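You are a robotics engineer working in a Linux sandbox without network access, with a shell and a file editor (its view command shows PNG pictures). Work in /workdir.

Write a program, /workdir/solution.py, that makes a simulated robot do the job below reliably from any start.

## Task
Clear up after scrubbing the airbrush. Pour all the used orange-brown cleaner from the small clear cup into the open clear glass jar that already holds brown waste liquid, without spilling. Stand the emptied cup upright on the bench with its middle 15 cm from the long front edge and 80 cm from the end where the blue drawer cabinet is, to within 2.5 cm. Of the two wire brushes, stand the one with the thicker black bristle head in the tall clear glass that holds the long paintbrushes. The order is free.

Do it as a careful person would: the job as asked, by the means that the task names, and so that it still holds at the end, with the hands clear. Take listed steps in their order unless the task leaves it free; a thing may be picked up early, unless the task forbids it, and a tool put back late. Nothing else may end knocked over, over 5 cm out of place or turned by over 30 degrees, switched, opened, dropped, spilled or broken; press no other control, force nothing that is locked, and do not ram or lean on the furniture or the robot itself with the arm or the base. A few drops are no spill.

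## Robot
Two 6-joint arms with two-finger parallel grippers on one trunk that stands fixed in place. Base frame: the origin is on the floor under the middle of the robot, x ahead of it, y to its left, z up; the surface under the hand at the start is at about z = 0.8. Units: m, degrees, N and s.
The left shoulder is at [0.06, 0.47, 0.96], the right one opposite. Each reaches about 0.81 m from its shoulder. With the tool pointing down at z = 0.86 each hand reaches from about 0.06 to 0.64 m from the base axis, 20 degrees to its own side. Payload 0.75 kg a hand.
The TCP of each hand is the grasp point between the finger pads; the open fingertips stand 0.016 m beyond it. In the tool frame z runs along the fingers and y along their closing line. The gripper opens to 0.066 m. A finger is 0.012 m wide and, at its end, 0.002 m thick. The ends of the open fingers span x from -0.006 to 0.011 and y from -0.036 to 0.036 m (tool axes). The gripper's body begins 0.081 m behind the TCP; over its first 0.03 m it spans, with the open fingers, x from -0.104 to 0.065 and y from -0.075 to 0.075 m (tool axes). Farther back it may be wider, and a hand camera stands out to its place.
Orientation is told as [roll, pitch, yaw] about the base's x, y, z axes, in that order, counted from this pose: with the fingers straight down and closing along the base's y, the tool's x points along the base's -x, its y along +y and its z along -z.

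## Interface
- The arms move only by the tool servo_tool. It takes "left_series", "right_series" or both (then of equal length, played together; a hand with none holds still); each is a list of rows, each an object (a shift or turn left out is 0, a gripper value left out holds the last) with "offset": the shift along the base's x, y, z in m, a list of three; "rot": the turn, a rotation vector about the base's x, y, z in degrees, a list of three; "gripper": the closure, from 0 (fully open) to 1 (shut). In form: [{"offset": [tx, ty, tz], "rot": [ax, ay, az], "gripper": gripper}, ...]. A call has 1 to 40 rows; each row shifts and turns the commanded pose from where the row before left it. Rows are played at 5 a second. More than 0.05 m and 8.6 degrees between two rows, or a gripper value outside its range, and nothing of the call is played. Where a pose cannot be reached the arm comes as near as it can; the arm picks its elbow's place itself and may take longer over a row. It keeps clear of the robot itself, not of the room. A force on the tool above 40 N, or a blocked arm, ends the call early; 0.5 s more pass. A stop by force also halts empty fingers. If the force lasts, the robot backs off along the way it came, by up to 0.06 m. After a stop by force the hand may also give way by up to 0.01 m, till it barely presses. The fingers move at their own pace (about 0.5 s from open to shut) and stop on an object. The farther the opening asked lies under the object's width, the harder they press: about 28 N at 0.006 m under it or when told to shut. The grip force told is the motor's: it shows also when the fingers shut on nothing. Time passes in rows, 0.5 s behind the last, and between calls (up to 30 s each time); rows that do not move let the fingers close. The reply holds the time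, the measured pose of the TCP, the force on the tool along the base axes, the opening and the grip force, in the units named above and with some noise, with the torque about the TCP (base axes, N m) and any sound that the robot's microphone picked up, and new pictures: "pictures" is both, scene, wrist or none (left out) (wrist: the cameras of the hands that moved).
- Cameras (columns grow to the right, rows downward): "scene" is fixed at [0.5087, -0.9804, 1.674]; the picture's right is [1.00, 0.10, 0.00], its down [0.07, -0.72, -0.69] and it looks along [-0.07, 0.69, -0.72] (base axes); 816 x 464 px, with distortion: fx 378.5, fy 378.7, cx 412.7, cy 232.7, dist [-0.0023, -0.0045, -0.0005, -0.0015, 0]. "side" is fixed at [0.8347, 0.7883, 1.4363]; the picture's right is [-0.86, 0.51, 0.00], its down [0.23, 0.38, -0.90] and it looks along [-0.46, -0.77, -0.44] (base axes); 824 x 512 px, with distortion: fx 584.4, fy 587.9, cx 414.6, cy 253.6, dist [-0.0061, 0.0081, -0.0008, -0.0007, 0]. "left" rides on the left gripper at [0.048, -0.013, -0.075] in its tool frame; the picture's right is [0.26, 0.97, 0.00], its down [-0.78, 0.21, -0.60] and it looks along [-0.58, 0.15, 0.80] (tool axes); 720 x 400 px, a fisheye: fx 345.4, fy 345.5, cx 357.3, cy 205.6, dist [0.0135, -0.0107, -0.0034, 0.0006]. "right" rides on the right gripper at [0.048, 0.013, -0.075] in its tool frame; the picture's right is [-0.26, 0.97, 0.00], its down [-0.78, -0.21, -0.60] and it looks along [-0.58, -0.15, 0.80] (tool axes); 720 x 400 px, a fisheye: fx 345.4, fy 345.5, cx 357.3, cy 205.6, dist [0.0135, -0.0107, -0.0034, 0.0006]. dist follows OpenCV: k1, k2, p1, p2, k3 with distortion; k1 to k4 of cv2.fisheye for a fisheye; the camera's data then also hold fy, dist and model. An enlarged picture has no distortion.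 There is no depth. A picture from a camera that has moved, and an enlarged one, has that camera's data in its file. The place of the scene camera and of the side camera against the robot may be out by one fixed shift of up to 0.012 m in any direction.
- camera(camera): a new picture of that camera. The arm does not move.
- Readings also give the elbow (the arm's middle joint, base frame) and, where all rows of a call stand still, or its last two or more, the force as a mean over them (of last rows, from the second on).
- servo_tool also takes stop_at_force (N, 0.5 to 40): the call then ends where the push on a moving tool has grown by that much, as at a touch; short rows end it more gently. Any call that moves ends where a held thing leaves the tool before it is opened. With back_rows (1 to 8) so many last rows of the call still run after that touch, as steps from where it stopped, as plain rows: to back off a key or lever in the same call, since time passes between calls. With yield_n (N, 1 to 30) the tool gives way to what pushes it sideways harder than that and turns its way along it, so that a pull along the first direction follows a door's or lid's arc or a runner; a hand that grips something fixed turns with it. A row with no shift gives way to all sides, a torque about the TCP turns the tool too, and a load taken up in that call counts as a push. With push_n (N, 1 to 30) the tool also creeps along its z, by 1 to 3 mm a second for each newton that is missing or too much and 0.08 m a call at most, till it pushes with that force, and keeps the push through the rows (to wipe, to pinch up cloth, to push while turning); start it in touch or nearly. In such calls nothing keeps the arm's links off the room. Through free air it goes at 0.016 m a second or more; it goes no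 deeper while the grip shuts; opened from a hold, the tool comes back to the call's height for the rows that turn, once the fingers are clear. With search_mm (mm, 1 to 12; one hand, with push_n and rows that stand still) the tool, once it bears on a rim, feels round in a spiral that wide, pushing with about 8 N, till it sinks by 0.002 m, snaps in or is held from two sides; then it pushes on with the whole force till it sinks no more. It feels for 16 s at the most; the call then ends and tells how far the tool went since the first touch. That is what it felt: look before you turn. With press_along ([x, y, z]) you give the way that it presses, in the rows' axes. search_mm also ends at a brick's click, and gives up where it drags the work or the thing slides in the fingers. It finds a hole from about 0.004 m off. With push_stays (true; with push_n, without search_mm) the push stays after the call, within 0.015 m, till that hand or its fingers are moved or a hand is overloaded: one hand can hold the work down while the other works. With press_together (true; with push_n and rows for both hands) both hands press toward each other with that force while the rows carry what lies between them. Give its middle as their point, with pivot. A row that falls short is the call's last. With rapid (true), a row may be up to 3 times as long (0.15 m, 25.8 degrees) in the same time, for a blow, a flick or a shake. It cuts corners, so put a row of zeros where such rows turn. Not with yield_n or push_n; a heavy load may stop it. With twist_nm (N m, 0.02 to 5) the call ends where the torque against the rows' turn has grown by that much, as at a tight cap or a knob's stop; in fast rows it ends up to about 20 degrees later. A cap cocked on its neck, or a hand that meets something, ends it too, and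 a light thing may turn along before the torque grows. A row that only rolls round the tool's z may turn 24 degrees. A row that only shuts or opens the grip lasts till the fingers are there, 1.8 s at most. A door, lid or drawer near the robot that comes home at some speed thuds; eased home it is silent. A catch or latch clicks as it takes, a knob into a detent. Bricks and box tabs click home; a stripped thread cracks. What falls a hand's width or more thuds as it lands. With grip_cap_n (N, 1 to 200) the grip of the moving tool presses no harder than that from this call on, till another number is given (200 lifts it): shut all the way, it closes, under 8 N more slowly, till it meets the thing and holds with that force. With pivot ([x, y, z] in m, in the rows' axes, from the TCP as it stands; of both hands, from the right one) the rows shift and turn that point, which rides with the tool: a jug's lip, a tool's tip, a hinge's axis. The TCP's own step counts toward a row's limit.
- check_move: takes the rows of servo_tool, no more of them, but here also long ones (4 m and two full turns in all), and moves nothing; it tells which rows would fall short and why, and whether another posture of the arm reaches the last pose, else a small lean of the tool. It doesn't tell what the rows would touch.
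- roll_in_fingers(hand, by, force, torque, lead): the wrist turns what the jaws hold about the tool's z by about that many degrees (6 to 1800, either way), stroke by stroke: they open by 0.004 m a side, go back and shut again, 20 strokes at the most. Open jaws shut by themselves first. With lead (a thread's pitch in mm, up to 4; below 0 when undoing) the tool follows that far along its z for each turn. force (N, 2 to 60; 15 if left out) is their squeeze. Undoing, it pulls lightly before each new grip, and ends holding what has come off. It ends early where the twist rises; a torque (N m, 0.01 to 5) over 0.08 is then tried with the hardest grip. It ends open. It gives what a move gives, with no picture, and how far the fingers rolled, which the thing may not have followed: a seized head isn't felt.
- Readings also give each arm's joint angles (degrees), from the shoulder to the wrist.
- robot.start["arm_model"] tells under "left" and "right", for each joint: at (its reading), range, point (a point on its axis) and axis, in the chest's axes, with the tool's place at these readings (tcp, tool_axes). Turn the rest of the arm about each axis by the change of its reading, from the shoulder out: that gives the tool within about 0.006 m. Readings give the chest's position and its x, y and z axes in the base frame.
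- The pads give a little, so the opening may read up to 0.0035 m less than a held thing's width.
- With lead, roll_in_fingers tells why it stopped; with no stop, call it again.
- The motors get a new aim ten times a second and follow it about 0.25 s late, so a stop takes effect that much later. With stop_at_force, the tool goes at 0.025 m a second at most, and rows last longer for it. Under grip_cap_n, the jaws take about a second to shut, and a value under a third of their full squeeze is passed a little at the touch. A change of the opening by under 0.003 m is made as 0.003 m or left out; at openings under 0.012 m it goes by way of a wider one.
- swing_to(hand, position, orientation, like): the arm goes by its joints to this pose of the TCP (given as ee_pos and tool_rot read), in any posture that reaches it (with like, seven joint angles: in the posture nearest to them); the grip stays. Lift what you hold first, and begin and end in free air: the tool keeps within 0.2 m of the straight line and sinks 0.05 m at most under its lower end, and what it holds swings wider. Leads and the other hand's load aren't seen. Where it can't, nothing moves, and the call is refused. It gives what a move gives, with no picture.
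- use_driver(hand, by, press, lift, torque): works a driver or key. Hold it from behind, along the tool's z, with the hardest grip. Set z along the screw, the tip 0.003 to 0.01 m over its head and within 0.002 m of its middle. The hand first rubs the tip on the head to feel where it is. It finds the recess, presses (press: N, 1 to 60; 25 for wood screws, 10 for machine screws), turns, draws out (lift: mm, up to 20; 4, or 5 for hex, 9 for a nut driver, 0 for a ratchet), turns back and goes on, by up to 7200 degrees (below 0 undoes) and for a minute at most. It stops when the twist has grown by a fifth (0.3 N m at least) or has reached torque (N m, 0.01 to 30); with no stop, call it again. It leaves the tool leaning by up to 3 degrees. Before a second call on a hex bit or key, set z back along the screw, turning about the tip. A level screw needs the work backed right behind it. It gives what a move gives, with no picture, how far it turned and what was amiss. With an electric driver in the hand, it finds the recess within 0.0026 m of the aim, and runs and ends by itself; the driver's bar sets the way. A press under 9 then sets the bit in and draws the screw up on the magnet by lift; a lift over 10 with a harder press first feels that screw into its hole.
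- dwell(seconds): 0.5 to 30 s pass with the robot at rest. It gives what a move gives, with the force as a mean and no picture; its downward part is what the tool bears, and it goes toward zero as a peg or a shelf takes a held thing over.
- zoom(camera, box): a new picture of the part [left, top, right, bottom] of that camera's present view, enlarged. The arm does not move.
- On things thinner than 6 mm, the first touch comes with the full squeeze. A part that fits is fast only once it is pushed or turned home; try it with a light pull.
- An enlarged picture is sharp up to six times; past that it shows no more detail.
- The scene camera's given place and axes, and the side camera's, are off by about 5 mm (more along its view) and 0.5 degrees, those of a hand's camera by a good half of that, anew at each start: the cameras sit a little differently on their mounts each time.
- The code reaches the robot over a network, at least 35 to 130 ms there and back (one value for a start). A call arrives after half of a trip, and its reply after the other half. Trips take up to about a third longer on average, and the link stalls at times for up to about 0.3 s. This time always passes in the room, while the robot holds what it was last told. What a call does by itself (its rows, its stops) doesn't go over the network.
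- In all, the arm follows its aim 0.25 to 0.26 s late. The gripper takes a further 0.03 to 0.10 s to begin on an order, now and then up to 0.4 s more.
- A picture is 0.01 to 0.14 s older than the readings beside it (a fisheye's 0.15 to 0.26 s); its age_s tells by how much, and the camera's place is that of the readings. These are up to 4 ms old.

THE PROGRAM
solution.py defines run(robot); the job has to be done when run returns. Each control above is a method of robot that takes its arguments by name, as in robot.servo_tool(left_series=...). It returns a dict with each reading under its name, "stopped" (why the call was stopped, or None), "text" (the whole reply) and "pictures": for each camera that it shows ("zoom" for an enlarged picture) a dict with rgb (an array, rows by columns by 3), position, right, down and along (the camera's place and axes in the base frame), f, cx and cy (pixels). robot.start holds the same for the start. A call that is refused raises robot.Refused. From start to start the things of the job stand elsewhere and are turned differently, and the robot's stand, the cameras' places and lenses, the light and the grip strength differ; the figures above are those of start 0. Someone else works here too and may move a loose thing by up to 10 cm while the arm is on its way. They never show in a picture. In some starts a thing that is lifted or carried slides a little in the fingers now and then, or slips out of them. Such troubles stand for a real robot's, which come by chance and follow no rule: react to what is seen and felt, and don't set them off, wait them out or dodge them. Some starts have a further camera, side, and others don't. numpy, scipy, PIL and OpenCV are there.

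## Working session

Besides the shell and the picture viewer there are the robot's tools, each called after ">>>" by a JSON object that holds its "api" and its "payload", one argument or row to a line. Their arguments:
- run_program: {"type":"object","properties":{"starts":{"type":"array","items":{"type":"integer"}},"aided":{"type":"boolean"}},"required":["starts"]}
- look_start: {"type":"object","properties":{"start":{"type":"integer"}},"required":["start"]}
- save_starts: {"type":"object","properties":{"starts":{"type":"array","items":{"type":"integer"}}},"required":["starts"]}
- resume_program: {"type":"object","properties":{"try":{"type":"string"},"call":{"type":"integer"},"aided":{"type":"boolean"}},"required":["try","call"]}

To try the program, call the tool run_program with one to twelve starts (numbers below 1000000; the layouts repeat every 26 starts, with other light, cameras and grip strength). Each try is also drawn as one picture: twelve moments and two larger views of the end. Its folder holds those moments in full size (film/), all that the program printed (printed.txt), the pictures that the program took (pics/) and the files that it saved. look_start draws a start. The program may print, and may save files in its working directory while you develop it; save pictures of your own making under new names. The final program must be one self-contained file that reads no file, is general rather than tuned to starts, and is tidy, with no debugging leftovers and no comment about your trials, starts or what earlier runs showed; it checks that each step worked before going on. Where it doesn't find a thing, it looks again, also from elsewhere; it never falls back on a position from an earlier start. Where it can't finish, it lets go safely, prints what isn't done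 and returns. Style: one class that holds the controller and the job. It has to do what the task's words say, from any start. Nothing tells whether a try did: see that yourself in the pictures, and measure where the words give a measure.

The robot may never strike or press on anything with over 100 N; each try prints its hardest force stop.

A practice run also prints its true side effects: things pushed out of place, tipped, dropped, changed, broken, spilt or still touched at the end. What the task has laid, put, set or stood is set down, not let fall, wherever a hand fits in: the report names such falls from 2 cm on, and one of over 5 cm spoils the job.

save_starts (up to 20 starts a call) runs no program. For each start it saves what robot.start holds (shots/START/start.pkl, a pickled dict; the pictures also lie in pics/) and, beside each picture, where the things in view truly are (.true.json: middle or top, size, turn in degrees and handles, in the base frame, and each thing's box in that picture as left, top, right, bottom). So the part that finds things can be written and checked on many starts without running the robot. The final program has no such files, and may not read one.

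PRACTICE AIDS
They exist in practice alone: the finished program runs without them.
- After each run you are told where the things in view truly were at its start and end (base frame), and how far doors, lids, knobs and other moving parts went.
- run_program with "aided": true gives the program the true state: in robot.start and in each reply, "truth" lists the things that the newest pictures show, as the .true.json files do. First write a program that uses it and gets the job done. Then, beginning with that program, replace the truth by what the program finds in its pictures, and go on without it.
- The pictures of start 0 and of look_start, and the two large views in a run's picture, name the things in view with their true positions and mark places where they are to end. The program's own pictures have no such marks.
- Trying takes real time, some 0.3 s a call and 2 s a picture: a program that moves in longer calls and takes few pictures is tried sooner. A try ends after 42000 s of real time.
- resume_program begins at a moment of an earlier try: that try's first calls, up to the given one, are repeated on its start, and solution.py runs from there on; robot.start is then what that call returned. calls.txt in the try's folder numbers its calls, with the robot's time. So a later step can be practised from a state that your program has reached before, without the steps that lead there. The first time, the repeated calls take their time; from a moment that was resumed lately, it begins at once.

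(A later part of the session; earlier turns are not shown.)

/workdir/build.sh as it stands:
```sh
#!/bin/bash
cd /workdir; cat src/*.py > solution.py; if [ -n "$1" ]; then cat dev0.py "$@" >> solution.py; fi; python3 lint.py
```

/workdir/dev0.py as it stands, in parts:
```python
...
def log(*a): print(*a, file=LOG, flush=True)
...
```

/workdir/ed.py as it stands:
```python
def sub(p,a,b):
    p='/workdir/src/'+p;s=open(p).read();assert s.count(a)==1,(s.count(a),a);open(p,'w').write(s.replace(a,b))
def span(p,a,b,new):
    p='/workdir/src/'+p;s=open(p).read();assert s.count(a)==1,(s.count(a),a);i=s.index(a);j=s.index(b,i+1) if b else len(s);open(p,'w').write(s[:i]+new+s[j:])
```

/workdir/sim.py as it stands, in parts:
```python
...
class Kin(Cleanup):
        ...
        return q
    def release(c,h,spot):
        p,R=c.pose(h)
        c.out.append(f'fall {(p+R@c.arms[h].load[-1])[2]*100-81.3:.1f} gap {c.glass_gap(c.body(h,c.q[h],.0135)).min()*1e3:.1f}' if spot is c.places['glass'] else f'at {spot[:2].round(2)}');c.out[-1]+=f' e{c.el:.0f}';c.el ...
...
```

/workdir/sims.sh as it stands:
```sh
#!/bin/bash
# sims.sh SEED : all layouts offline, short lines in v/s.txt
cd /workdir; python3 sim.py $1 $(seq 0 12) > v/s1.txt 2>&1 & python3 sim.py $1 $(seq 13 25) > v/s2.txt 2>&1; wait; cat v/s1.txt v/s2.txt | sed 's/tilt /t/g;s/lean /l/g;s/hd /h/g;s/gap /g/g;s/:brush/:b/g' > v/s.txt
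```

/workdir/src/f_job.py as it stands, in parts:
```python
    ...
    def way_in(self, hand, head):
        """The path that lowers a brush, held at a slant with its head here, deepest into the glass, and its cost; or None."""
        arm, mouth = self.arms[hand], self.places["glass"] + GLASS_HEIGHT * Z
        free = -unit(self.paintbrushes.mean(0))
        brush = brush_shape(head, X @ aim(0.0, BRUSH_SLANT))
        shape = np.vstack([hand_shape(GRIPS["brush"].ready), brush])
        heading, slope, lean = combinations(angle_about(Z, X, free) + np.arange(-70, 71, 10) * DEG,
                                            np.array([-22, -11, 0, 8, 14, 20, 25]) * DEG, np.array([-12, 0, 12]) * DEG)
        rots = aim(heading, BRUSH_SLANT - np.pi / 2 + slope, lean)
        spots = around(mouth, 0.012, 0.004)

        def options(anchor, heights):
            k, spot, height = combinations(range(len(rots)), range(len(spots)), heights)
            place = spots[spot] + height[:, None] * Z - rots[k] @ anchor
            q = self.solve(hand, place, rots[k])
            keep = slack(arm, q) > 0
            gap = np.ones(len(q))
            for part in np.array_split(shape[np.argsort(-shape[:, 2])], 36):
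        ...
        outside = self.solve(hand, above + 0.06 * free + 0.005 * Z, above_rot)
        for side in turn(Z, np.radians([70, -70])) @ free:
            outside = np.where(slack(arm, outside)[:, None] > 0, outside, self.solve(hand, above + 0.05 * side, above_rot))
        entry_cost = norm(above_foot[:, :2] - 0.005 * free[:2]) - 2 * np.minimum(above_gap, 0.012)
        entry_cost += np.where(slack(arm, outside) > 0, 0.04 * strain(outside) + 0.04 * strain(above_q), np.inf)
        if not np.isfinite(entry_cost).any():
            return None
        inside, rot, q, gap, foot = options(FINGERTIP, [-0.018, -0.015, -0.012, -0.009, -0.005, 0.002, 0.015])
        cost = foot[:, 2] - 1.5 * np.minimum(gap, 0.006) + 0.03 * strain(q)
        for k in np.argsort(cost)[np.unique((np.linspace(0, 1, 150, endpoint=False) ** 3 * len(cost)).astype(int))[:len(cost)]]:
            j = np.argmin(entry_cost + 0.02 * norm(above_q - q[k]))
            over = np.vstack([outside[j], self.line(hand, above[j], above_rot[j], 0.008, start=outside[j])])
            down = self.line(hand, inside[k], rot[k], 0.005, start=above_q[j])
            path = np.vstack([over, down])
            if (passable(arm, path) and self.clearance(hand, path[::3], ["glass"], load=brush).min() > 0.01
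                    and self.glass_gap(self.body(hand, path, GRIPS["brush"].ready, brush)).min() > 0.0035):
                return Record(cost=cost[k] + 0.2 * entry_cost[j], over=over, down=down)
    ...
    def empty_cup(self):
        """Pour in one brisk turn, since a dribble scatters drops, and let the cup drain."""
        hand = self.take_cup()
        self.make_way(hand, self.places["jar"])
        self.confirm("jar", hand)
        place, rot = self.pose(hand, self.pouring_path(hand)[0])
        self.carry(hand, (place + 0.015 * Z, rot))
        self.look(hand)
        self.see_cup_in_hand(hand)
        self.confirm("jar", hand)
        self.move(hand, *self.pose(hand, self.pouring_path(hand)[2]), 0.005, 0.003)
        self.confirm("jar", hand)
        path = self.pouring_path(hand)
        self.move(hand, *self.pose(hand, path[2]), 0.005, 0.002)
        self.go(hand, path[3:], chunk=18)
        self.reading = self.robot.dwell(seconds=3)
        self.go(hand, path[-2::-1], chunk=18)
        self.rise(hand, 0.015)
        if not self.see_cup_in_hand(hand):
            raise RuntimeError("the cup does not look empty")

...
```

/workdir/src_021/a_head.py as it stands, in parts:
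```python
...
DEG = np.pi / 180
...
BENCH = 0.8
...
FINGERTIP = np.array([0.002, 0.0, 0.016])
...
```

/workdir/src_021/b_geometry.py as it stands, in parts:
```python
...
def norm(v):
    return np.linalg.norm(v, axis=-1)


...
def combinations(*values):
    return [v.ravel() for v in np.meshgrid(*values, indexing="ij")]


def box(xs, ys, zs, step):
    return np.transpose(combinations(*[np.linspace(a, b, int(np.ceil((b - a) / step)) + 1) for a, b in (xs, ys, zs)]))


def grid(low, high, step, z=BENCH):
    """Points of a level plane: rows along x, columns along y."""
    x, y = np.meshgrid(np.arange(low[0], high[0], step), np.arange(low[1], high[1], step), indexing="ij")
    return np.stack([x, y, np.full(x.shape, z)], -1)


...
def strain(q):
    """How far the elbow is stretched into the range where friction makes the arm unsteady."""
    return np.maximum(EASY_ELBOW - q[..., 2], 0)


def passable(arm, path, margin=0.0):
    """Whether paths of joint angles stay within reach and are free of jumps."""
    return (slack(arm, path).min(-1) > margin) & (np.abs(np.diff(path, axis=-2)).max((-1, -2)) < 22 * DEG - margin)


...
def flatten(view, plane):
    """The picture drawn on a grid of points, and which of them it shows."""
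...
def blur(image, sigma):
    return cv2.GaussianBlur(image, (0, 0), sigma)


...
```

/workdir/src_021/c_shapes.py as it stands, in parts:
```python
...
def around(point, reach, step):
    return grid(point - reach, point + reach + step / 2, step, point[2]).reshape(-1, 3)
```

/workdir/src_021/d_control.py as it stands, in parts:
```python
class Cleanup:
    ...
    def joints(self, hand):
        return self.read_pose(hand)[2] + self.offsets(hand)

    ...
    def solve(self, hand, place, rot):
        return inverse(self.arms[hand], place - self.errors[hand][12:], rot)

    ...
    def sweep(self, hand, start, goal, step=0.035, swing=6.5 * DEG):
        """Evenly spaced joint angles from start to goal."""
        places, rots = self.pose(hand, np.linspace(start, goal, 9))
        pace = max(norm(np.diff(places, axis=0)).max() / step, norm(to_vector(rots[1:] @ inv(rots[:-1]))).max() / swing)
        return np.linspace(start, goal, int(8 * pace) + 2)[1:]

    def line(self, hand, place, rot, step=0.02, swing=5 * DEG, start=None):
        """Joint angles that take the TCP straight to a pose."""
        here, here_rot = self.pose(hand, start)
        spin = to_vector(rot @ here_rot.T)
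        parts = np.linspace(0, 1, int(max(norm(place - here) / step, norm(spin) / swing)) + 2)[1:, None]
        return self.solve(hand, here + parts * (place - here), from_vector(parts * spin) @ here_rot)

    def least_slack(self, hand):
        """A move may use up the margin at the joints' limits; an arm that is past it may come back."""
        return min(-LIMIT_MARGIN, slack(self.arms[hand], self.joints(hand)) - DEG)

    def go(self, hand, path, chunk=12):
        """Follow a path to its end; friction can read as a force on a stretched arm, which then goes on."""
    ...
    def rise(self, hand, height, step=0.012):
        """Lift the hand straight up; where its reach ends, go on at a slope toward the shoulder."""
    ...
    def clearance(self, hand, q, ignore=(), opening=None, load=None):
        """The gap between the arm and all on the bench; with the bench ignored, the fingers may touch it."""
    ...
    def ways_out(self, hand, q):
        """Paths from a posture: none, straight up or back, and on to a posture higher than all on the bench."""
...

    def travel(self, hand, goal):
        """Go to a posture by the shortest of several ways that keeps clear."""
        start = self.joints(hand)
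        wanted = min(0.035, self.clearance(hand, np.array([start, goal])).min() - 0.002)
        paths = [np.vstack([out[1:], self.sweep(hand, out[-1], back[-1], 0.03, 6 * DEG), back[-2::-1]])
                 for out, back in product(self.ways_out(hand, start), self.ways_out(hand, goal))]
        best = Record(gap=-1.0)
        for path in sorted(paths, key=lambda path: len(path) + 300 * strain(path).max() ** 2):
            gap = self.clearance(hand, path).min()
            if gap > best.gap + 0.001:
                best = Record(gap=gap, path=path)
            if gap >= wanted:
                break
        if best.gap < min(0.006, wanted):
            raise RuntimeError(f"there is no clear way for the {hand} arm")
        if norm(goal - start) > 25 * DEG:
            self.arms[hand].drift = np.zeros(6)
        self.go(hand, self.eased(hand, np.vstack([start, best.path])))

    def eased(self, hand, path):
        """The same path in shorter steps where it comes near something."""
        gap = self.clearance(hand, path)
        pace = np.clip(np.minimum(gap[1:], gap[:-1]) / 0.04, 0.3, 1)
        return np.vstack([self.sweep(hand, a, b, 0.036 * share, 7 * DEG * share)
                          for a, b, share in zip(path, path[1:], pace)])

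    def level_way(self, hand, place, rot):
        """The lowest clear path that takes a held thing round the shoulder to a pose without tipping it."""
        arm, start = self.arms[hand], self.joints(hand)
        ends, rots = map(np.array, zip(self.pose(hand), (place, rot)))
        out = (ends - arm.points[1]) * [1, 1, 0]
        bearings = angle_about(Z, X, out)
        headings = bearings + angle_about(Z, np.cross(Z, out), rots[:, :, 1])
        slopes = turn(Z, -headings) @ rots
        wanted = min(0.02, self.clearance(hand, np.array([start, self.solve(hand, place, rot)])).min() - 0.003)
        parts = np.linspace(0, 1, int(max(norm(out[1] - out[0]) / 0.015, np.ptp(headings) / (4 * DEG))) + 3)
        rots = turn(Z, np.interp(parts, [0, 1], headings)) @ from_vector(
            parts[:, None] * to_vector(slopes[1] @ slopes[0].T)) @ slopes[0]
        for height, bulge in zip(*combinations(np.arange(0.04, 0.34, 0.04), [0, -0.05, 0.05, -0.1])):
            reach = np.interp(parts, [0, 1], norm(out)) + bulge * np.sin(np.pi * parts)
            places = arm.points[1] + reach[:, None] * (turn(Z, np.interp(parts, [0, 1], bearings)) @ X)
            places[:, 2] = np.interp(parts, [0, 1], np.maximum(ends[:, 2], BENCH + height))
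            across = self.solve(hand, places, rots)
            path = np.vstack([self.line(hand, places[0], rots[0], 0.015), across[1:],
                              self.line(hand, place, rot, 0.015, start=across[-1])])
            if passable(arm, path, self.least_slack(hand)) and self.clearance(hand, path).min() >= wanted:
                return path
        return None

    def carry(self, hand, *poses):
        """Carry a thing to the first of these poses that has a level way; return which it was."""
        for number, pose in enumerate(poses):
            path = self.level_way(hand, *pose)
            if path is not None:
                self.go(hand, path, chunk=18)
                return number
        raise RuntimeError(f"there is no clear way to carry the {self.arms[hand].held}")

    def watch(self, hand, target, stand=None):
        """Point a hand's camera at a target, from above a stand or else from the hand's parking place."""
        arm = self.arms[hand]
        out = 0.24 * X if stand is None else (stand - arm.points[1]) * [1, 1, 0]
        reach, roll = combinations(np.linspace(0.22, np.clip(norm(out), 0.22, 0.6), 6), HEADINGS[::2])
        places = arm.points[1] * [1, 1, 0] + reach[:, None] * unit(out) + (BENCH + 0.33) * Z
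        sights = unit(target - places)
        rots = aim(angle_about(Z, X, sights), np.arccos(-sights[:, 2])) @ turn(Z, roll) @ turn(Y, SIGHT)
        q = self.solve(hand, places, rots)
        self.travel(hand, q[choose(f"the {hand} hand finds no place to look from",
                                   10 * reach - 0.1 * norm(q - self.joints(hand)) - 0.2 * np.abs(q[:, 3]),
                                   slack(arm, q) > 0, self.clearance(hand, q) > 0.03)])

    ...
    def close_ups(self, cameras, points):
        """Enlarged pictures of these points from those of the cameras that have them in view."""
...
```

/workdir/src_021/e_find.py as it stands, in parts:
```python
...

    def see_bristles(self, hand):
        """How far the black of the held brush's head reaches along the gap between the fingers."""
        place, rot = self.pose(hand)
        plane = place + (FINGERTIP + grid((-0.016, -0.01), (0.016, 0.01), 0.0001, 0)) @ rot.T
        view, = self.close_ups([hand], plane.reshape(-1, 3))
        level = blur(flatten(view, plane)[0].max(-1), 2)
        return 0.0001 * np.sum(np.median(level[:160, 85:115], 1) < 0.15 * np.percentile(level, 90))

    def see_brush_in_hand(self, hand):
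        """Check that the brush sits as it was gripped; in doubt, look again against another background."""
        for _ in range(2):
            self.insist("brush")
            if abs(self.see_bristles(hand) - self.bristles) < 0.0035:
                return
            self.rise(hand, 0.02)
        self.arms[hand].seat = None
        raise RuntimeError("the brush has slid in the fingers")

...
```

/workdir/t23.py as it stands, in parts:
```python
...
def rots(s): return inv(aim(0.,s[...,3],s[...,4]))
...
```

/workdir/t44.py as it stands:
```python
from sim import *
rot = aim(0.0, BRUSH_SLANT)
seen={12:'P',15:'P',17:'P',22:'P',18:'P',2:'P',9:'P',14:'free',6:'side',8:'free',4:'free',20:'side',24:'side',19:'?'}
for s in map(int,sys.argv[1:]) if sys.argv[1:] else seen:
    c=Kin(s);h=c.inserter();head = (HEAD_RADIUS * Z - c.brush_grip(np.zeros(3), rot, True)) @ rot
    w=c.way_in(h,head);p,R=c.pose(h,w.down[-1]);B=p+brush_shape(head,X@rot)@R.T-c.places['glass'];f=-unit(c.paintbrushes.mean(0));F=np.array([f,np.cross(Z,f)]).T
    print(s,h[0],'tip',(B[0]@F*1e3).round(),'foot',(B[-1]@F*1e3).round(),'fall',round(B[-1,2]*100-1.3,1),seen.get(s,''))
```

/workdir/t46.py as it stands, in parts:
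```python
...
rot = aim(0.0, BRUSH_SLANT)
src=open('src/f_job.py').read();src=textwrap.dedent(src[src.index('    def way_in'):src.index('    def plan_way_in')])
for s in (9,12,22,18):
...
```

```bash
cd /workdir && export OMP_NUM_THREADS=1 && python3 - <<'E'
from ed import *
span('e_find.py','    def see_bristles(self','    def see_brush_in_hand(self','''    def see_bristles(self, hand):
        """Where along the gap between the fingers the black of the held brush's head begins."""
        place, rot = self.pose(hand)
        plane = place + (FINGERTIP + grid((-0.018, -0.013), (0.016, 0.013), 0.0001, 0)) @ rot.T
        view, = self.close_ups([hand], plane.reshape(-1, 3))
        level = blur(np.log(flatten(view, plane)[0].max(-1) + 8.0), 8)
        darkening = (level[:-20] - level[20:]).max(1)
        return 0.0001 * np.argmax(darkening > 0.8 * darkening.max())

''')
sub('e_find.py','self.bristles) < 0.0035','self.bristles) < 0.003')
span('d_control.py','    def travel(self','    def eased(self','''    def clearest(self, hand, paths):
        """The shortest and least stretched of these paths that keeps well clear, else the clearest; or None.

        A moving arm strays by a centimetre or two, so a path should come close to things only toward its ends.
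        """
        best = Record(spare=-1.0, path=None)
        for path in sorted(paths, key=lambda path: len(path) + 300 * strain(path).max() ** 2):
            gap, places = self.clearance(hand, path), self.pose(hand, path)[0]
            ends = gap[[0, -1], None] - 0.003
            spare = np.min(gap - np.minimum(ends + 0.3 * norm(places - places[[0, -1], None]), 0.035).min(0))
            if spare > best.spare + 0.001 and gap.min() > min(ends.min(), 0.006):
                best = Record(spare=spare, path=path)
            if best.spare > -0.001:
                break
        return best.path

    def travel(self, hand, goal):
        """Go to a posture by the best of several ways."""
        start = self.joints(hand)
        path = self.clearest(hand, [np.vstack([out, self.sweep(hand, out[-1], back[-1], 0.03, 6 * DEG), back[-2::-1]])
                                    for out, back in product(self.ways_out(hand, start), self.ways_out(hand, goal))])
        if path is None:
            raise RuntimeError(f"there is no clear way for the {hand} arm")
        if norm(goal - start) > 25 * DEG:
            self.arms[hand].drift = np.zeros(6)
        self.go(hand, self.eased(hand, path))

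''')
sub('d_control.py','"""The lowest clear path that takes a held thing round the shoulder to a pose without tipping it."""','"""A clear path that takes a held thing round the shoulder to a pose without tipping it, or None."""')
sub('d_control.py','''        wanted = min(0.02, self.clearance(hand, np.array([start, self.solve(hand, place, rot)])).min() - 0.003)
''','')
sub('d_control.py','''        for height, bulge in zip(''','''        paths = []
        for height, bulge in zip(''')
span('d_control.py','''            path = np.vstack([self.line(hand, places[0], rots[0], 0.015), across[1:],''','    def carry(self','''            paths.append(np.vstack([start, self.line(hand, places[0], rots[0], 0.015), across[1:],
                                    self.line(hand, place, rot, 0.015, start=across[-1])]))
        return self.clearest(hand, [path for path in paths if passable(arm, path, self.least_slack(hand))])

''')
sub('d_control.py','''places[:, 2] = np.interp(parts, [0, 1], np.maximum(ends[:, 2], BENCH + height))''','''levels = np.maximum(ends[:, 2], BENCH + height)
            places[:, 2] = np.interp(parts, [0, 0.5, 1], [levels[0], levels.max(), levels[1]])''')
sub('f_job.py','self.carry(hand, (place + 0.015 * Z, rot))','self.carry(hand, *[(place + height * Z, rot) for height in (0.035, 0.025, 0.015)])')
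sub('f_job.py','''        self.rise(hand, 0.015)
''','''        self.rise(hand, 0.035)
''')
sub('f_job.py','np.array([-22, -11, 0, 8, 14, 20, 25]) * DEG, np.array([-12, 0, 12]) * DEG)','np.radians([-22, -11, 0, 4, 8, 14, 20, 25]), np.radians([-12, 0, 12]))')
sub('f_job.py','spots = around(mouth, 0.012, 0.004)','spots = mouth + box((-0.012, 0.012), (-0.006, 0.006), (0, 0), 0.002) @ [free, 2 * np.cross(Z, free), Z]')
sub('f_job.py','''        cost = foot[:, 2] - 1.5 * np.minimum(gap, 0.006) + 0.03 * strain(q)''','''        tipping = np.maximum(rot @ (brush[-1] - brush[0]) @ free, 0)
        cost = foot[:, 2] - 1.5 * np.minimum(gap, 0.006) + 0.03 * strain(q) + 40 * tipping ** 2''')
sub('f_job.py','''"""The path that lowers a brush, held at a slant with its head here, deepest into the glass, and its cost; or None."""''','''"""The path that lowers a brush, held at a slant with its head here, deep into the glass, and its cost; or None.

        The brush is to end nearly upright, so that it does not tip hard against the paintbrushes.
        """''')
span('d_control.py','    def carry(self','    def watch(self','''    def carry(self, hand, *poses):
        """Carry a thing to the first of these poses that has a level way."""
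        for pose in poses:
            path = self.level_way(hand, *pose)
            if path is not None:
                self.go(hand, path, chunk=18)
                return
        raise RuntimeError(f"there is no clear way to carry the {self.arms[hand].held}")

''')
s=open('sim.py').read()
s=s.replace("    def release(c,h,spot):","""    def level_way(c,h,*a):
        q=super().level_way(h,*a);c.out.append('NOWAY' if q is None else f'carry {c.clearance(h,q,["bench"]).min()*1e3:.0f} e{q[:,2].min()/DEG:.0f} n{len(q)}');return q
    def release(c,h,spot):""")
open('sim.py','w').write(s)
E
grep -n "self.carry(" src/*.py; ./build.sh; python3 t44.py | tr '\n' ';'; timeout 400 ./sims.sh 0; echo; grep -E 'FAIL|Error|MB' v/s.txt | cut -c1-300; grep -oE '^[0-9]+ |carry [^|]*|NOWAY|fall [^|]*|[0-9]+ [0-9]+s$' v/s.txt | tr '\n' ' ' | sed 's/s /s\n/g'
```

```text
src/d_control.py:286:            self.carry(hand, *[(place, aim(heading * DEG, *arm.seat[3:])) for heading in (60, -60, 100, -100)])
src/f_job.py:306:        self.carry(hand, *[(place + height * Z, rot) for height in (0.035, 0.025, 0.015)])
src/f_job.py:324:        self.carry(hand, (place + 0.045 * Z, rot))
12 l tip [-4.  0.] foot [-4.  0.] fall 5.0 P;15 l tip [-4. -0.] foot [-4. -0.] fall 5.0 P;17 l tip [-4. -0.] foot [-4. -0.] fall 5.0 P;22 l tip [-3.  4.] foot [4. 2.] fall 5.1 P;18 l tip [3. 4.] foot [8. 8.] fall 5.1 P;2 r tip [-4. -0.] foot [-4. -0.] fall 5.0 P;9 l tip [-4. -0.] foot [-4. -0.] fall 5.0 P;14 l tip [-4.  0.] foot [-4.  0.] fall 5.1 free;6 r tip [-0. -0.] foot [-0. -0.] fall 5.1 side;8 r tip [-0.  0.] foot [-0. -0.] fall 5.1 free;4 l tip [-3. -7.] foot [ 3. 23.] fall 5.5 free;20 l tip [-4. -0.] foot [-4. -0.] fall 5.1 side;24 r tip [-0. -0.] foot [-0. -0.] fall 5.0 side;19 r tip [-4. -0.] foot [-4. -0.]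 fall 5.1 ?;
MB 478.24
MB 486.416
0  fall 5.1 g5.3 e58  carry 42 e59 n24  carry 43 e72 n30  450 9s
1  fall 5.1 g5.8 e66  carry 43 e46 n27  carry 40 e74 n30  568 10s
2  fall 5.0 g5.4 e65  carry 29 e45 n29  carry 36 e52 n34  488 9s
3  fall 5.0 g5.3 e57  carry 43 e45 n32  carry 43 e76 n30  518 8s
4  fall 5.6 g4.0 e49  carry 36 e66 n27  carry 43 e84 n30  540 7s
5  fall 5.1 g5.9 e86  carry 44 e45 n27  carry 40 e83 n37  643 11s
6  fall 5.1 g4.4 e49  carry 43 e45 n24  carry 43 e72 n27  478 6s
7  fall 5.0 g5.4 e58  carry 43 e45 n30  carry 43 e82 n27  512 10s
8  fall 5.1 g4.8 e60  carry 43 e73 n27  carry 39 e77 n27  459 7s
9  fall 5.0 g5.4 e66  carry 43 e45 n25  carry 43 e79 n15  545 10s
10  fall 5.1 g5.4 e60  carry 41 e56 n29  carry 40 e65 n34  561 8s
11  fall 5.1 g5.6 e73  carry 43 e72 n27  carry 37 e73 n27  531 10s
12  fall 5.0 g5.5 e66  carry 43 e45 n24  carry 43 e82 n27  567 11s
13  fall 5.0 g5.5 e45  carry 43 e66 n26  carry 29 e62 n10  558 13s
14  fall 5.1 g5.7 e49  carry 43 e45 n24  carry 43 e76 n27  558 11s
15  fall 5.0 g5.3 e77  carry 43 e66 n27  carry 41 e82 n12  540 10s
16  fall 5.1 g5.7 e95  carry 43 e66 n25  carry 34 e101 n20  510 12s
17  fall 5.0 g5.4 e76  carry 43 e59 n27  carry 43 e87 n13  537 11s
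18  fall 5.1 g4.1 e49  carry 43 e45 n24  carry 43 e69 n27  553 6s
19  fall 5.1 g5.4 e86  carry 43 e73 n25  carry 33 e79 n24  513 10s
20  fall 5.1 g5.7 e49  carry 25 e64 n35  carry 40 e66 n37  567 8s
21  fall 5.0 g5.6 e68  carry 43 e46 n30  carry 43 e92 n27  548 12s
22  fall 5.1 g6.3 e56  carry 43 e46 n30  carry 43 e82 n27  558 7s
23  fall 5.1 g5.7 e49  carry 42 e45 n27  carry 35 e72 n30  583 11s
24  fall 5.0 g4.4 e47  carry 43 e46 n25  carry 38 e82 n17  491 6s
25  fall 5.1 g5.8 e63  carry 43 e46 n27  carry 40 e69 n30  551 9s
```

```bash
cd /workdir && export OMP_NUM_THREADS=1 && python3 - <<'E'
from ed import *
sub('f_job.py','spots = mouth + box((-0.012, 0.012), (-0.006, 0.006), (0, 0), 0.002) @ [free, 2 * np.cross(Z, free), Z]','''shifts = combinations(np.linspace(-0.012, 0.012, 13), np.linspace(-0.012, 0.012, 7))
        spots = mouth + np.transpose(shifts) @ [free, np.cross(Z, free)]''')
E
./build.sh; for k in 3 11; do timeout 280 ./sims.sh $k; grep -c . v/s.txt; grep -E 'FAIL|Error|NOWAY' v/s.txt | cut -c1-420; grep -oE 'carry [0-9-]+' v/s.txt | sort -k2 -n | head -4 | tr '\n' ' '; done; rm -rf src_025; cp -r src src_025
```

```text
28
1 cup | r:b t-27 l0 h180 g31 e52 | at [ 0.38 -0.09] e52 | l:b t45 l0 h-20 g26 e49 | fall 5.1 g5.8 e66 | FAIL the hand finds no room at the cup empty_cup/take_cup/cup_pose/choose | FAIL the hand finds no room at the cup stand_cup/take_cup/cup_pose/choose 382 10s
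14 cup | r:b t-27 l0 h180 g52 e44 | at [ 0.38 -0.09] e57 | l:b t45 l0 h-20 g25 e49 | fall 5.1 g5.7 e49 | FAIL the hand finds no room at the cup empty_cup/take_cup/cup_pose/choose | FAIL the hand finds no room at the cup stand_cup/take_cup/cup_pose/choose 393 10s
carry 7 carry 23 carry 31 carry 34 28
1 cup | r:b t-27 l0 h180 g31 e52 | at [ 0.38 -0.09] e52 | l:b t45 l0 h-20 g26 e49 | fall 5.1 g5.8 e66 | FAIL the hand finds no room at the cup empty_cup/take_cup/cup_pose/choose | FAIL the hand finds no room at the cup stand_cup/take_cup/cup_pose/choose 382 10s
11 glass | FAIL the paintbrushes seem to bar the glass stand_brush/fetch_brush/inserter | r:cup t42 l-0 h10 g9 e74 | skew 0 jarg8 | carry 43 e72 n27 | skew 0 jarg8 | carry 37 e73 n27 | at [ 0.34 -0.15] e72 215 3s
14 cup | r:b t-27 l0 h180 g52 e44 | at [ 0.38 -0.09] e57 | l:b t45 l0 h-20 g25 e49 | fall 5.1 g5.7 e49 | FAIL the hand finds no room at the cup empty_cup/take_cup/cup_pose/choose | FAIL the hand finds no room at the cup stand_cup/take_cup/cup_pose/choose 375 11s
18 cup | r:b t-27 l0 h180 g52 e59 | at [ 0.38 -0.09] e57 | l:b t45 l0 h-20 g26 e62 | fall 5.1 g4.1 e49 | FAIL the hand finds no room at the cup empty_cup/take_cup/cup_pose/choose | FAIL the hand finds no room at the cup stand_cup/take_cup/cup_pose/choose 369 5s
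carry 29 carry 29 carry 33 carry 33 
```

```bash
cd /workdir && export OMP_NUM_THREADS=1 && timeout 280 ./sims.sh 3; grep 'carry 7 ' v/s.txt | cut -c1-400; ./build.sh; grep -c pickle solution.py
```

```text
2 jar | r:b t-9 l-12 h168 g21 e28 | at [ 0.32 -0.03] e53 | r:b t45 l0 h120 g25 e78 | fall 5.0 g5.4 e65 | r:cup t42 l0 h30 g3 e47 | skew 36 jarg-6 | carry 7 e41 n22 | skew 36 jarg-6 | carry 43 e62 n23 | at [ 0.39 -0.1 ] e41 472 9s
0
```

>>> {"api": "run_program", "payload": {
  "starts": [650002,2610,7811,10413,13016,15621]
}}

```text
start 650002: the program ran to its end; ended at 430 s after 286 calls; force stops 0; side effects: none; picture: runs/026_start650002/film.png
truly, at the start (base frame, m): small plastic cup middle [0.667, -0.102, 0.816], turned -90.0 degrees; waste jar middle [0.484, -0.194, 0.847], turned 26.0 degrees; front bench strip top [0.38, -0.1, 0.8], turned -90.0 degrees; big cleaning brush middle [0.412, 0.0, 0.804], turned -90.0 degrees; tall glass middle [0.369, 0.095, 0.875], turned -36.0 degrees; art brush middle [0.367, 0.115, 0.924], turned 58.0 degrees; art brush middle [0.389, 0.088, 0.926], turned -18.0 degrees; art brush middle [0.379, 0.114, 0.926], turned 62.0 degrees; art brush middle [0.39, 0.1, 0.926], turned 14.0 degrees
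truly, at the end (base frame, m): small plastic cup middle [0.389, -0.099, 0.816], turned -100.0 degrees; waste jar middle [0.484, -0.194, 0.847], turned 26.0 degrees; front bench strip top [0.38, -0.1, 0.8], turned -90.0 degrees; big cleaning brush middle [0.372, 0.105, 0.863], turned -57.0 degrees; tall glass middle [0.369, 0.095, 0.875], turned -36.0 degrees; art brush middle [0.367, 0.115, 0.924], turned 58.0 degrees; art brush middle [0.379, 0.114, 0.926], turned 62.0 degrees; art brush middle [0.39, 0.1, 0.926], turned 14.0 degrees; art brush middle [0.389, 0.088, 0.926], turned -18.0 degrees; spray trigger middle [0.675, 0.5, 0.897], slid to -0.0 (shut 0.0, open 0.003); waste jar cap middle [0.58, -0.44, 0.806], turned -90.0 degrees; whole airbrush middle [0.665, 0.5, 0.877], turned -90.0 degrees
truly, parts that move: pliers handle turns from 0 (shut) to 28 (open) degrees: -0 at the start, -0 to -0 on the way, -0 at the end; turntable plate turns from 0 (shut) to 360 (open) degrees: 0 at the start, 0 to 0 on the way, 0 at the end; spray trigger slides from 0 (shut) to 3 (open) mm: -0 at the start, -0 to -0 on the way, -0 at the end; regulator knob turns from 0 (shut) to 280 (open) degrees: 0 at the start, 0 to 0 on the way, 0 at the end; compressor power key slides from 0 (shut) to 2 (open) mm: -0 at the start, -0 to -0 on the way, -0 at the end; soft side of the wash bottle slides from 0 (shut) to 5 (open) mm: -0 at the start, -0 to -0 on the way, -0 at the end
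The job is done.

start 2610: the program ran to its end; ended at 432 s after 287 calls; force stops 0; side effects: none; picture: runs/026_start2610/film.png
truly, at the start (base frame, m): small plastic cup middle [0.667, -0.152, 0.816], turned -90.0 degrees; waste jar middle [0.491, -0.232, 0.847], turned 144.0 degrees; front bench strip top [0.38, -0.15, 0.8], turned -90.0 degrees; big cleaning brush middle [0.412, -0.05, 0.804], turned -90.0 degrees; tall glass middle [0.451, 0.187, 0.875], turned 133.0 degrees; art brush middle [0.437, 0.17, 0.926], turned -129.0 degrees; art brush middle [0.429, 0.186, 0.926], turned -177.0 degrees; art brush middle [0.45, 0.167, 0.924], turned -133.0 degrees; art brush middle [0.433, 0.197, 0.926], turned 151.0 degrees
truly, at the end (base frame, m): small plastic cup middle [0.39, -0.15, 0.816], turned -110.0 degrees; waste jar middle [0.491, -0.232, 0.847], turned 144.0 degrees; front bench strip top [0.38, -0.15, 0.8], turned -90.0 degrees; tall glass middle [0.451, 0.187, 0.875], turned 133.0 degrees; art brush middle [0.433, 0.197, 0.926], turned 151.0 degrees; art brush middle [0.429, 0.186, 0.926], turned -178.0 degrees; art brush middle [0.437, 0.17, 0.926], turned -129.0 degrees; art brush middle [0.45, 0.167, 0.924], turned -133.0 degrees; waste jar cap middle [0.58, -0.49, 0.806], turned -90.0 degrees; spray trigger middle [0.675, 0.45, 0.897], slid to -0.0 (shut 0.0, open 0.003); whole airbrush middle [0.664, 0.45, 0.877], turned -90.0 degrees
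truly, parts that move: pliers handle turns from 0 (shut) to 28 (open) degrees: -0 at the start, -0 to -0 on the way, -0 at the end; turntable plate turns from 0 (shut) to 360 (open) degrees: 0 at the start, 0 to 0 on the way, 0 at the end; regulator knob turns from 0 (shut) to 280 (open) degrees: 0 at the start, 0 to 0 on the way, 0 at the end; spray trigger slides from 0 (shut) to 3 (open) mm: -0 at the start, -0 to -0 on the way, -0 at the end; compressor power key slides from 0 (shut) to 2 (open) mm: -0 at the start, -0 to -0 on the way, -0 at the end
The job is done.

start 7811: the program ran to its end; ended at 454 s after 291 calls; force stops 0; side effects: none; picture: runs/026_start7811/film.png
truly, at the start (base frame, m): small plastic cup middle [0.617, -0.152, 0.816], turned -90.0 degrees; waste jar middle [0.423, -0.256, 0.847], turned -22.0 degrees; front bench strip top [0.33, -0.15, 0.8], turned -90.0 degrees; big cleaning brush middle [0.362, -0.05, 0.804], turned -90.0 degrees; tall glass middle [0.442, 0.114, 0.875], turned -57.0 degrees; spray trigger middle [0.625, 0.45, 0.897], slid to -0.0 (shut 0.0, open 0.003); whole airbrush middle [0.614, 0.45, 0.877], turned -90.0 degrees; art brush middle [0.458, 0.101, 0.926], turned -39.0 degrees; air hose middle [0.595, 0.448, 0.813]; art brush middle [0.463, 0.111, 0.926], turned -7.0 degrees; art brush middle [0.447, 0.133, 0.924], turned 37.0 degrees; airbrush stand middle [0.625, 0.46, 0.846], turned -90.0 degrees; art brush middle [0.459, 0.128, 0.926], turned 41.0 degrees; regulator knob middle [0.791, 0.4, 0.984], turned to 0.0 degrees (shut 0.0, open 280.0); compressor power key middle [0.786, 0.531, 0.965], slid to -0.0 (shut 0.0, open 0.002); airbrush handle middle [0.557, -0.076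, 0.806], turned -6.0 degrees
truly, at the end (base frame, m): small plastic cup middle [0.34, -0.15, 0.816], turned -81.0 degrees; waste jar middle [0.423, -0.256, 0.847], turned -22.0 degrees; front bench strip top [0.33, -0.15, 0.8], turned -90.0 degrees; big cleaning brush middle [0.436, 0.113, 0.855], turned -107.0 degrees; tall glass middle [0.442, 0.114, 0.875], turned -57.0 degrees; waste jar cap middle [0.53, -0.49, 0.806], turned -90.0 degrees; spray trigger middle [0.625, 0.45, 0.897], slid to -0.0 (shut 0.0, open 0.003); whole airbrush middle [0.614, 0.45, 0.877], turned -90.0 degrees; art brush middle [0.447, 0.133, 0.924], turned 36.0 degrees; art brush middle [0.459, 0.128, 0.926], turned 41.0 degrees; air hose middle [0.595, 0.448, 0.813]; art brush middle [0.463, 0.111, 0.926], turned -7.0 degrees
truly, parts that move: spray trigger slides from 0 (shut) to 3 (open) mm: -0 at the start, -0 to -0 on the way, -0 at the end; regulator knob turns from 0 (shut) to 280 (open) degrees: 0 at the start, 0 to 0 on the way, 0 at the end; compressor power key slides from 0 (shut) to 2 (open) mm: -0 at the start, -0 to -0 on the way, -0 at the end; pliers handle turns from 0 (shut) to 28 (open) degrees: -0 at the start, -0 to -0 on the way, -0 at the end; turntable plate turns from 0 (shut) to 360 (open) degrees: 0 at the start, 0 to 0 on the way, 0 at the end; soft side of the wash bottle slides from 0 (shut) to 5 (open) mm: -0 at the start, -0 to -0 on the way, -0 at the end
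The job is done.

start 10413: the program ran to its end; ended at 436 s after 284 calls; force stops 0; side effects: none; picture: runs/026_start10413/film.png
truly, at the start (base frame, m): small plastic cup middle [0.617, -0.102, 0.816], turned -90.0 degrees; waste jar middle [0.309, -0.184, 0.847], turned -135.0 degrees; front bench strip top [0.33, -0.1, 0.8], turned -90.0 degrees; big cleaning brush middle [0.362, 0.0, 0.804], turned -90.0 degrees; tall glass middle [0.321, 0.094, 0.875], turned -80.0 degrees; art brush middle [0.331, 0.075, 0.926], turned -62.0 degrees; art brush middle [0.34, 0.083, 0.926], turned -30.0 degrees; art brush middle [0.342, 0.101, 0.926], turned 18.0 degrees; art brush middle [0.333, 0.11, 0.924], turned 14.0 degrees; airbrush handle middle [0.557, -0.026, 0.806], turned -6.0 degrees
truly, at the end (base frame, m): small plastic cup middle [0.34, -0.1, 0.816], turned 177.0 degrees; waste jar middle [0.309, -0.184, 0.847], turned -135.0 degrees; front bench strip top [0.33, -0.1, 0.8], turned -90.0 degrees; big cleaning brush middle [0.318, 0.091, 0.857], turned 90.0 degrees; tall glass middle [0.321, 0.094, 0.875], turned -80.0 degrees; spray trigger middle [0.625, 0.5, 0.897], slid to -0.0 (shut 0.0, open 0.003); waste jar cap middle [0.53, -0.44, 0.806], turned -90.0 degrees; whole airbrush middle [0.615, 0.5, 0.877], turned -90.0 degrees; art brush middle [0.333, 0.11, 0.924], turned 14.0 degrees; art brush middle [0.342, 0.101, 0.926], turned 18.0 degrees; air hose middle [0.595, 0.497, 0.813]; art brush middle [0.34, 0.083, 0.926], turned -30.0 degrees; art brush middle [0.331, 0.075, 0.926], turned -62.0 degrees; blank toy head middle [0.58, -0.735, 0.914], turned -90.0 degrees
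truly, parts that move: pliers handle turns from 0 (shut) to 28 (open) degrees: -0 at the start, -0 to -0 on the way, -0 at the end; soft side of the wash bottle slides from 0 (shut) to 5 (open) mm: -0 at the start, -0 to -0 on the way, -0 at the end; turntable plate turns from 0 (shut) to 360 (open) degrees: 0 at the start, 0 to 0 on the way, 0 at the end; regulator knob turns from 0 (shut) to 280 (open) degrees: 0 at the start, 0 to 0 on the way, 0 at the end; spray trigger slides from 0 (shut) to 3 (open) mm: -0 at the start, -0 to -0 on the way, -0 at the end
The job is done.

start 13016: the program ran to its end; ended at 425 s after 281 calls; force stops 0; side effects: none; picture: runs/026_start13016/film.png
truly, at the start (base frame, m): small plastic cup middle [0.617, -0.102, 0.816], turned -90.0 degrees; waste jar middle [0.353, -0.24, 0.847], turned -105.0 degrees; front bench strip top [0.33, -0.1, 0.8], turned -90.0 degrees; big cleaning brush middle [0.362, 0.0, 0.804], turned -90.0 degrees; tall glass middle [0.392, 0.072, 0.875], turned -96.0 degrees; art brush middle [0.396, 0.052, 0.926], turned -78.0 degrees; art brush middle [0.407, 0.057, 0.926], turned -47.0 degrees; art brush middle [0.408, 0.084, 0.924], turned -2.0 degrees; art brush middle [0.414, 0.073, 0.926], turned 1.0 degrees; airbrush handle middle [0.557, -0.026, 0.806], turned -6.0 degrees
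truly, at the end (base frame, m): small plastic cup middle [0.341, -0.103, 0.816], turned -121.0 degrees; waste jar middle [0.353, -0.24, 0.847], turned -105.0 degrees; front bench strip top [0.33, -0.1, 0.8], turned -90.0 degrees; big cleaning brush middle [0.389, 0.072, 0.855], turned -148.0 degrees; tall glass middle [0.392, 0.072, 0.875], turned -96.0 degrees; waste jar cap middle [0.53, -0.44, 0.806], turned -90.0 degrees; spray trigger middle [0.625, 0.5, 0.897], slid to -0.0 (shut 0.0, open 0.003); whole airbrush middle [0.615, 0.5, 0.877], turned -90.0 degrees; air hose middle [0.595, 0.497, 0.813]
truly, parts that move: pliers handle turns from 0 (shut) to 28 (open) degrees: -0 at the start, -0 to -0 on the way, -0 at the end; soft side of the wash bottle slides from 0 (shut) to 5 (open) mm: -0 at the start, -0 to -0 on the way, -0 at the end; turntable plate turns from 0 (shut) to 360 (open) degrees: 0 at the start, 0 to 0 on the way, 0 at the end; regulator knob turns from 0 (shut) to 280 (open) degrees: 0 at the start, 0 to 0 on the way, 0 at the end; spray trigger slides from 0 (shut) to 3 (open) mm: -0 at the start, -0 to -0 on the way, -0 at the end; drain lever turns from 0 (shut) to 90 (open) degrees: -0 at the start, -0 to -0 on the way, -0 at the end
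The job is done.

start 15621: the program ran to its end; ended at 453 s after 288 calls; force stops 0; side effects: none; picture: runs/026_start15621/film.png
truly, at the start (base frame, m): small plastic cup middle [0.667, -0.102, 0.816], turned -90.0 degrees; waste jar middle [0.441, -0.333, 0.847], turned 163.0 degrees; front bench strip top [0.38, -0.1, 0.8], turned -90.0 degrees; big cleaning brush middle [0.412, 0.0, 0.804], turned -90.0 degrees; tall glass middle [0.369, 0.073, 0.875], turned -81.0 degrees; art brush middle [0.378, 0.054, 0.926], turned -63.0 degrees; art brush middle [0.388, 0.062, 0.926], turned -31.0 degrees; art brush middle [0.39, 0.079, 0.926], turned 17.0 degrees; art brush middle [0.381, 0.089, 0.924], turned 13.0 degrees
truly, at the end (base frame, m): small plastic cup middle [0.389, -0.093, 0.816], turned -110.0 degrees; waste jar middle [0.441, -0.333, 0.847], turned 163.0 degrees; front bench strip top [0.38, -0.1, 0.8], turned -90.0 degrees; big cleaning brush middle [0.369, 0.074, 0.855], turned -92.0 degrees; tall glass middle [0.369, 0.073, 0.875], turned -81.0 degrees; waste jar cap middle [0.58, -0.44, 0.806], turned -90.0 degrees; art brush middle [0.381, 0.089, 0.924], turned 13.0 degrees; spray trigger middle [0.675, 0.5, 0.897], slid to -0.0 (shut 0.0, open 0.003); art brush middle [0.39, 0.079, 0.926], turned 17.0 degrees
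truly, parts that move: pliers handle turns from 0 (shut) to 28 (open) degrees: -0 at the start, -0 to -0 on the way, -0 at the end; soft side of the wash bottle slides from 0 (shut) to 5 (open) mm: -0 at the start, -0 to -0 on the way, -0 at the end; turntable plate turns from 0 (shut) to 360 (open) degrees: 0 at the start, 0 to 0 on the way, 0 at the end; regulator knob turns from 0 (shut) to 280 (open) degrees: 0 at the start, 0 to 0 on the way, 0 at the end; compressor power key slides from 0 (shut) to 2 (open) mm: -0 at the start, -0 to -0 on the way, -0 at the end; spray trigger slides from 0 (shut) to 3 (open) mm: -0 at the start, -0 to -0 on the way, -0 at the end
The job is done.
```

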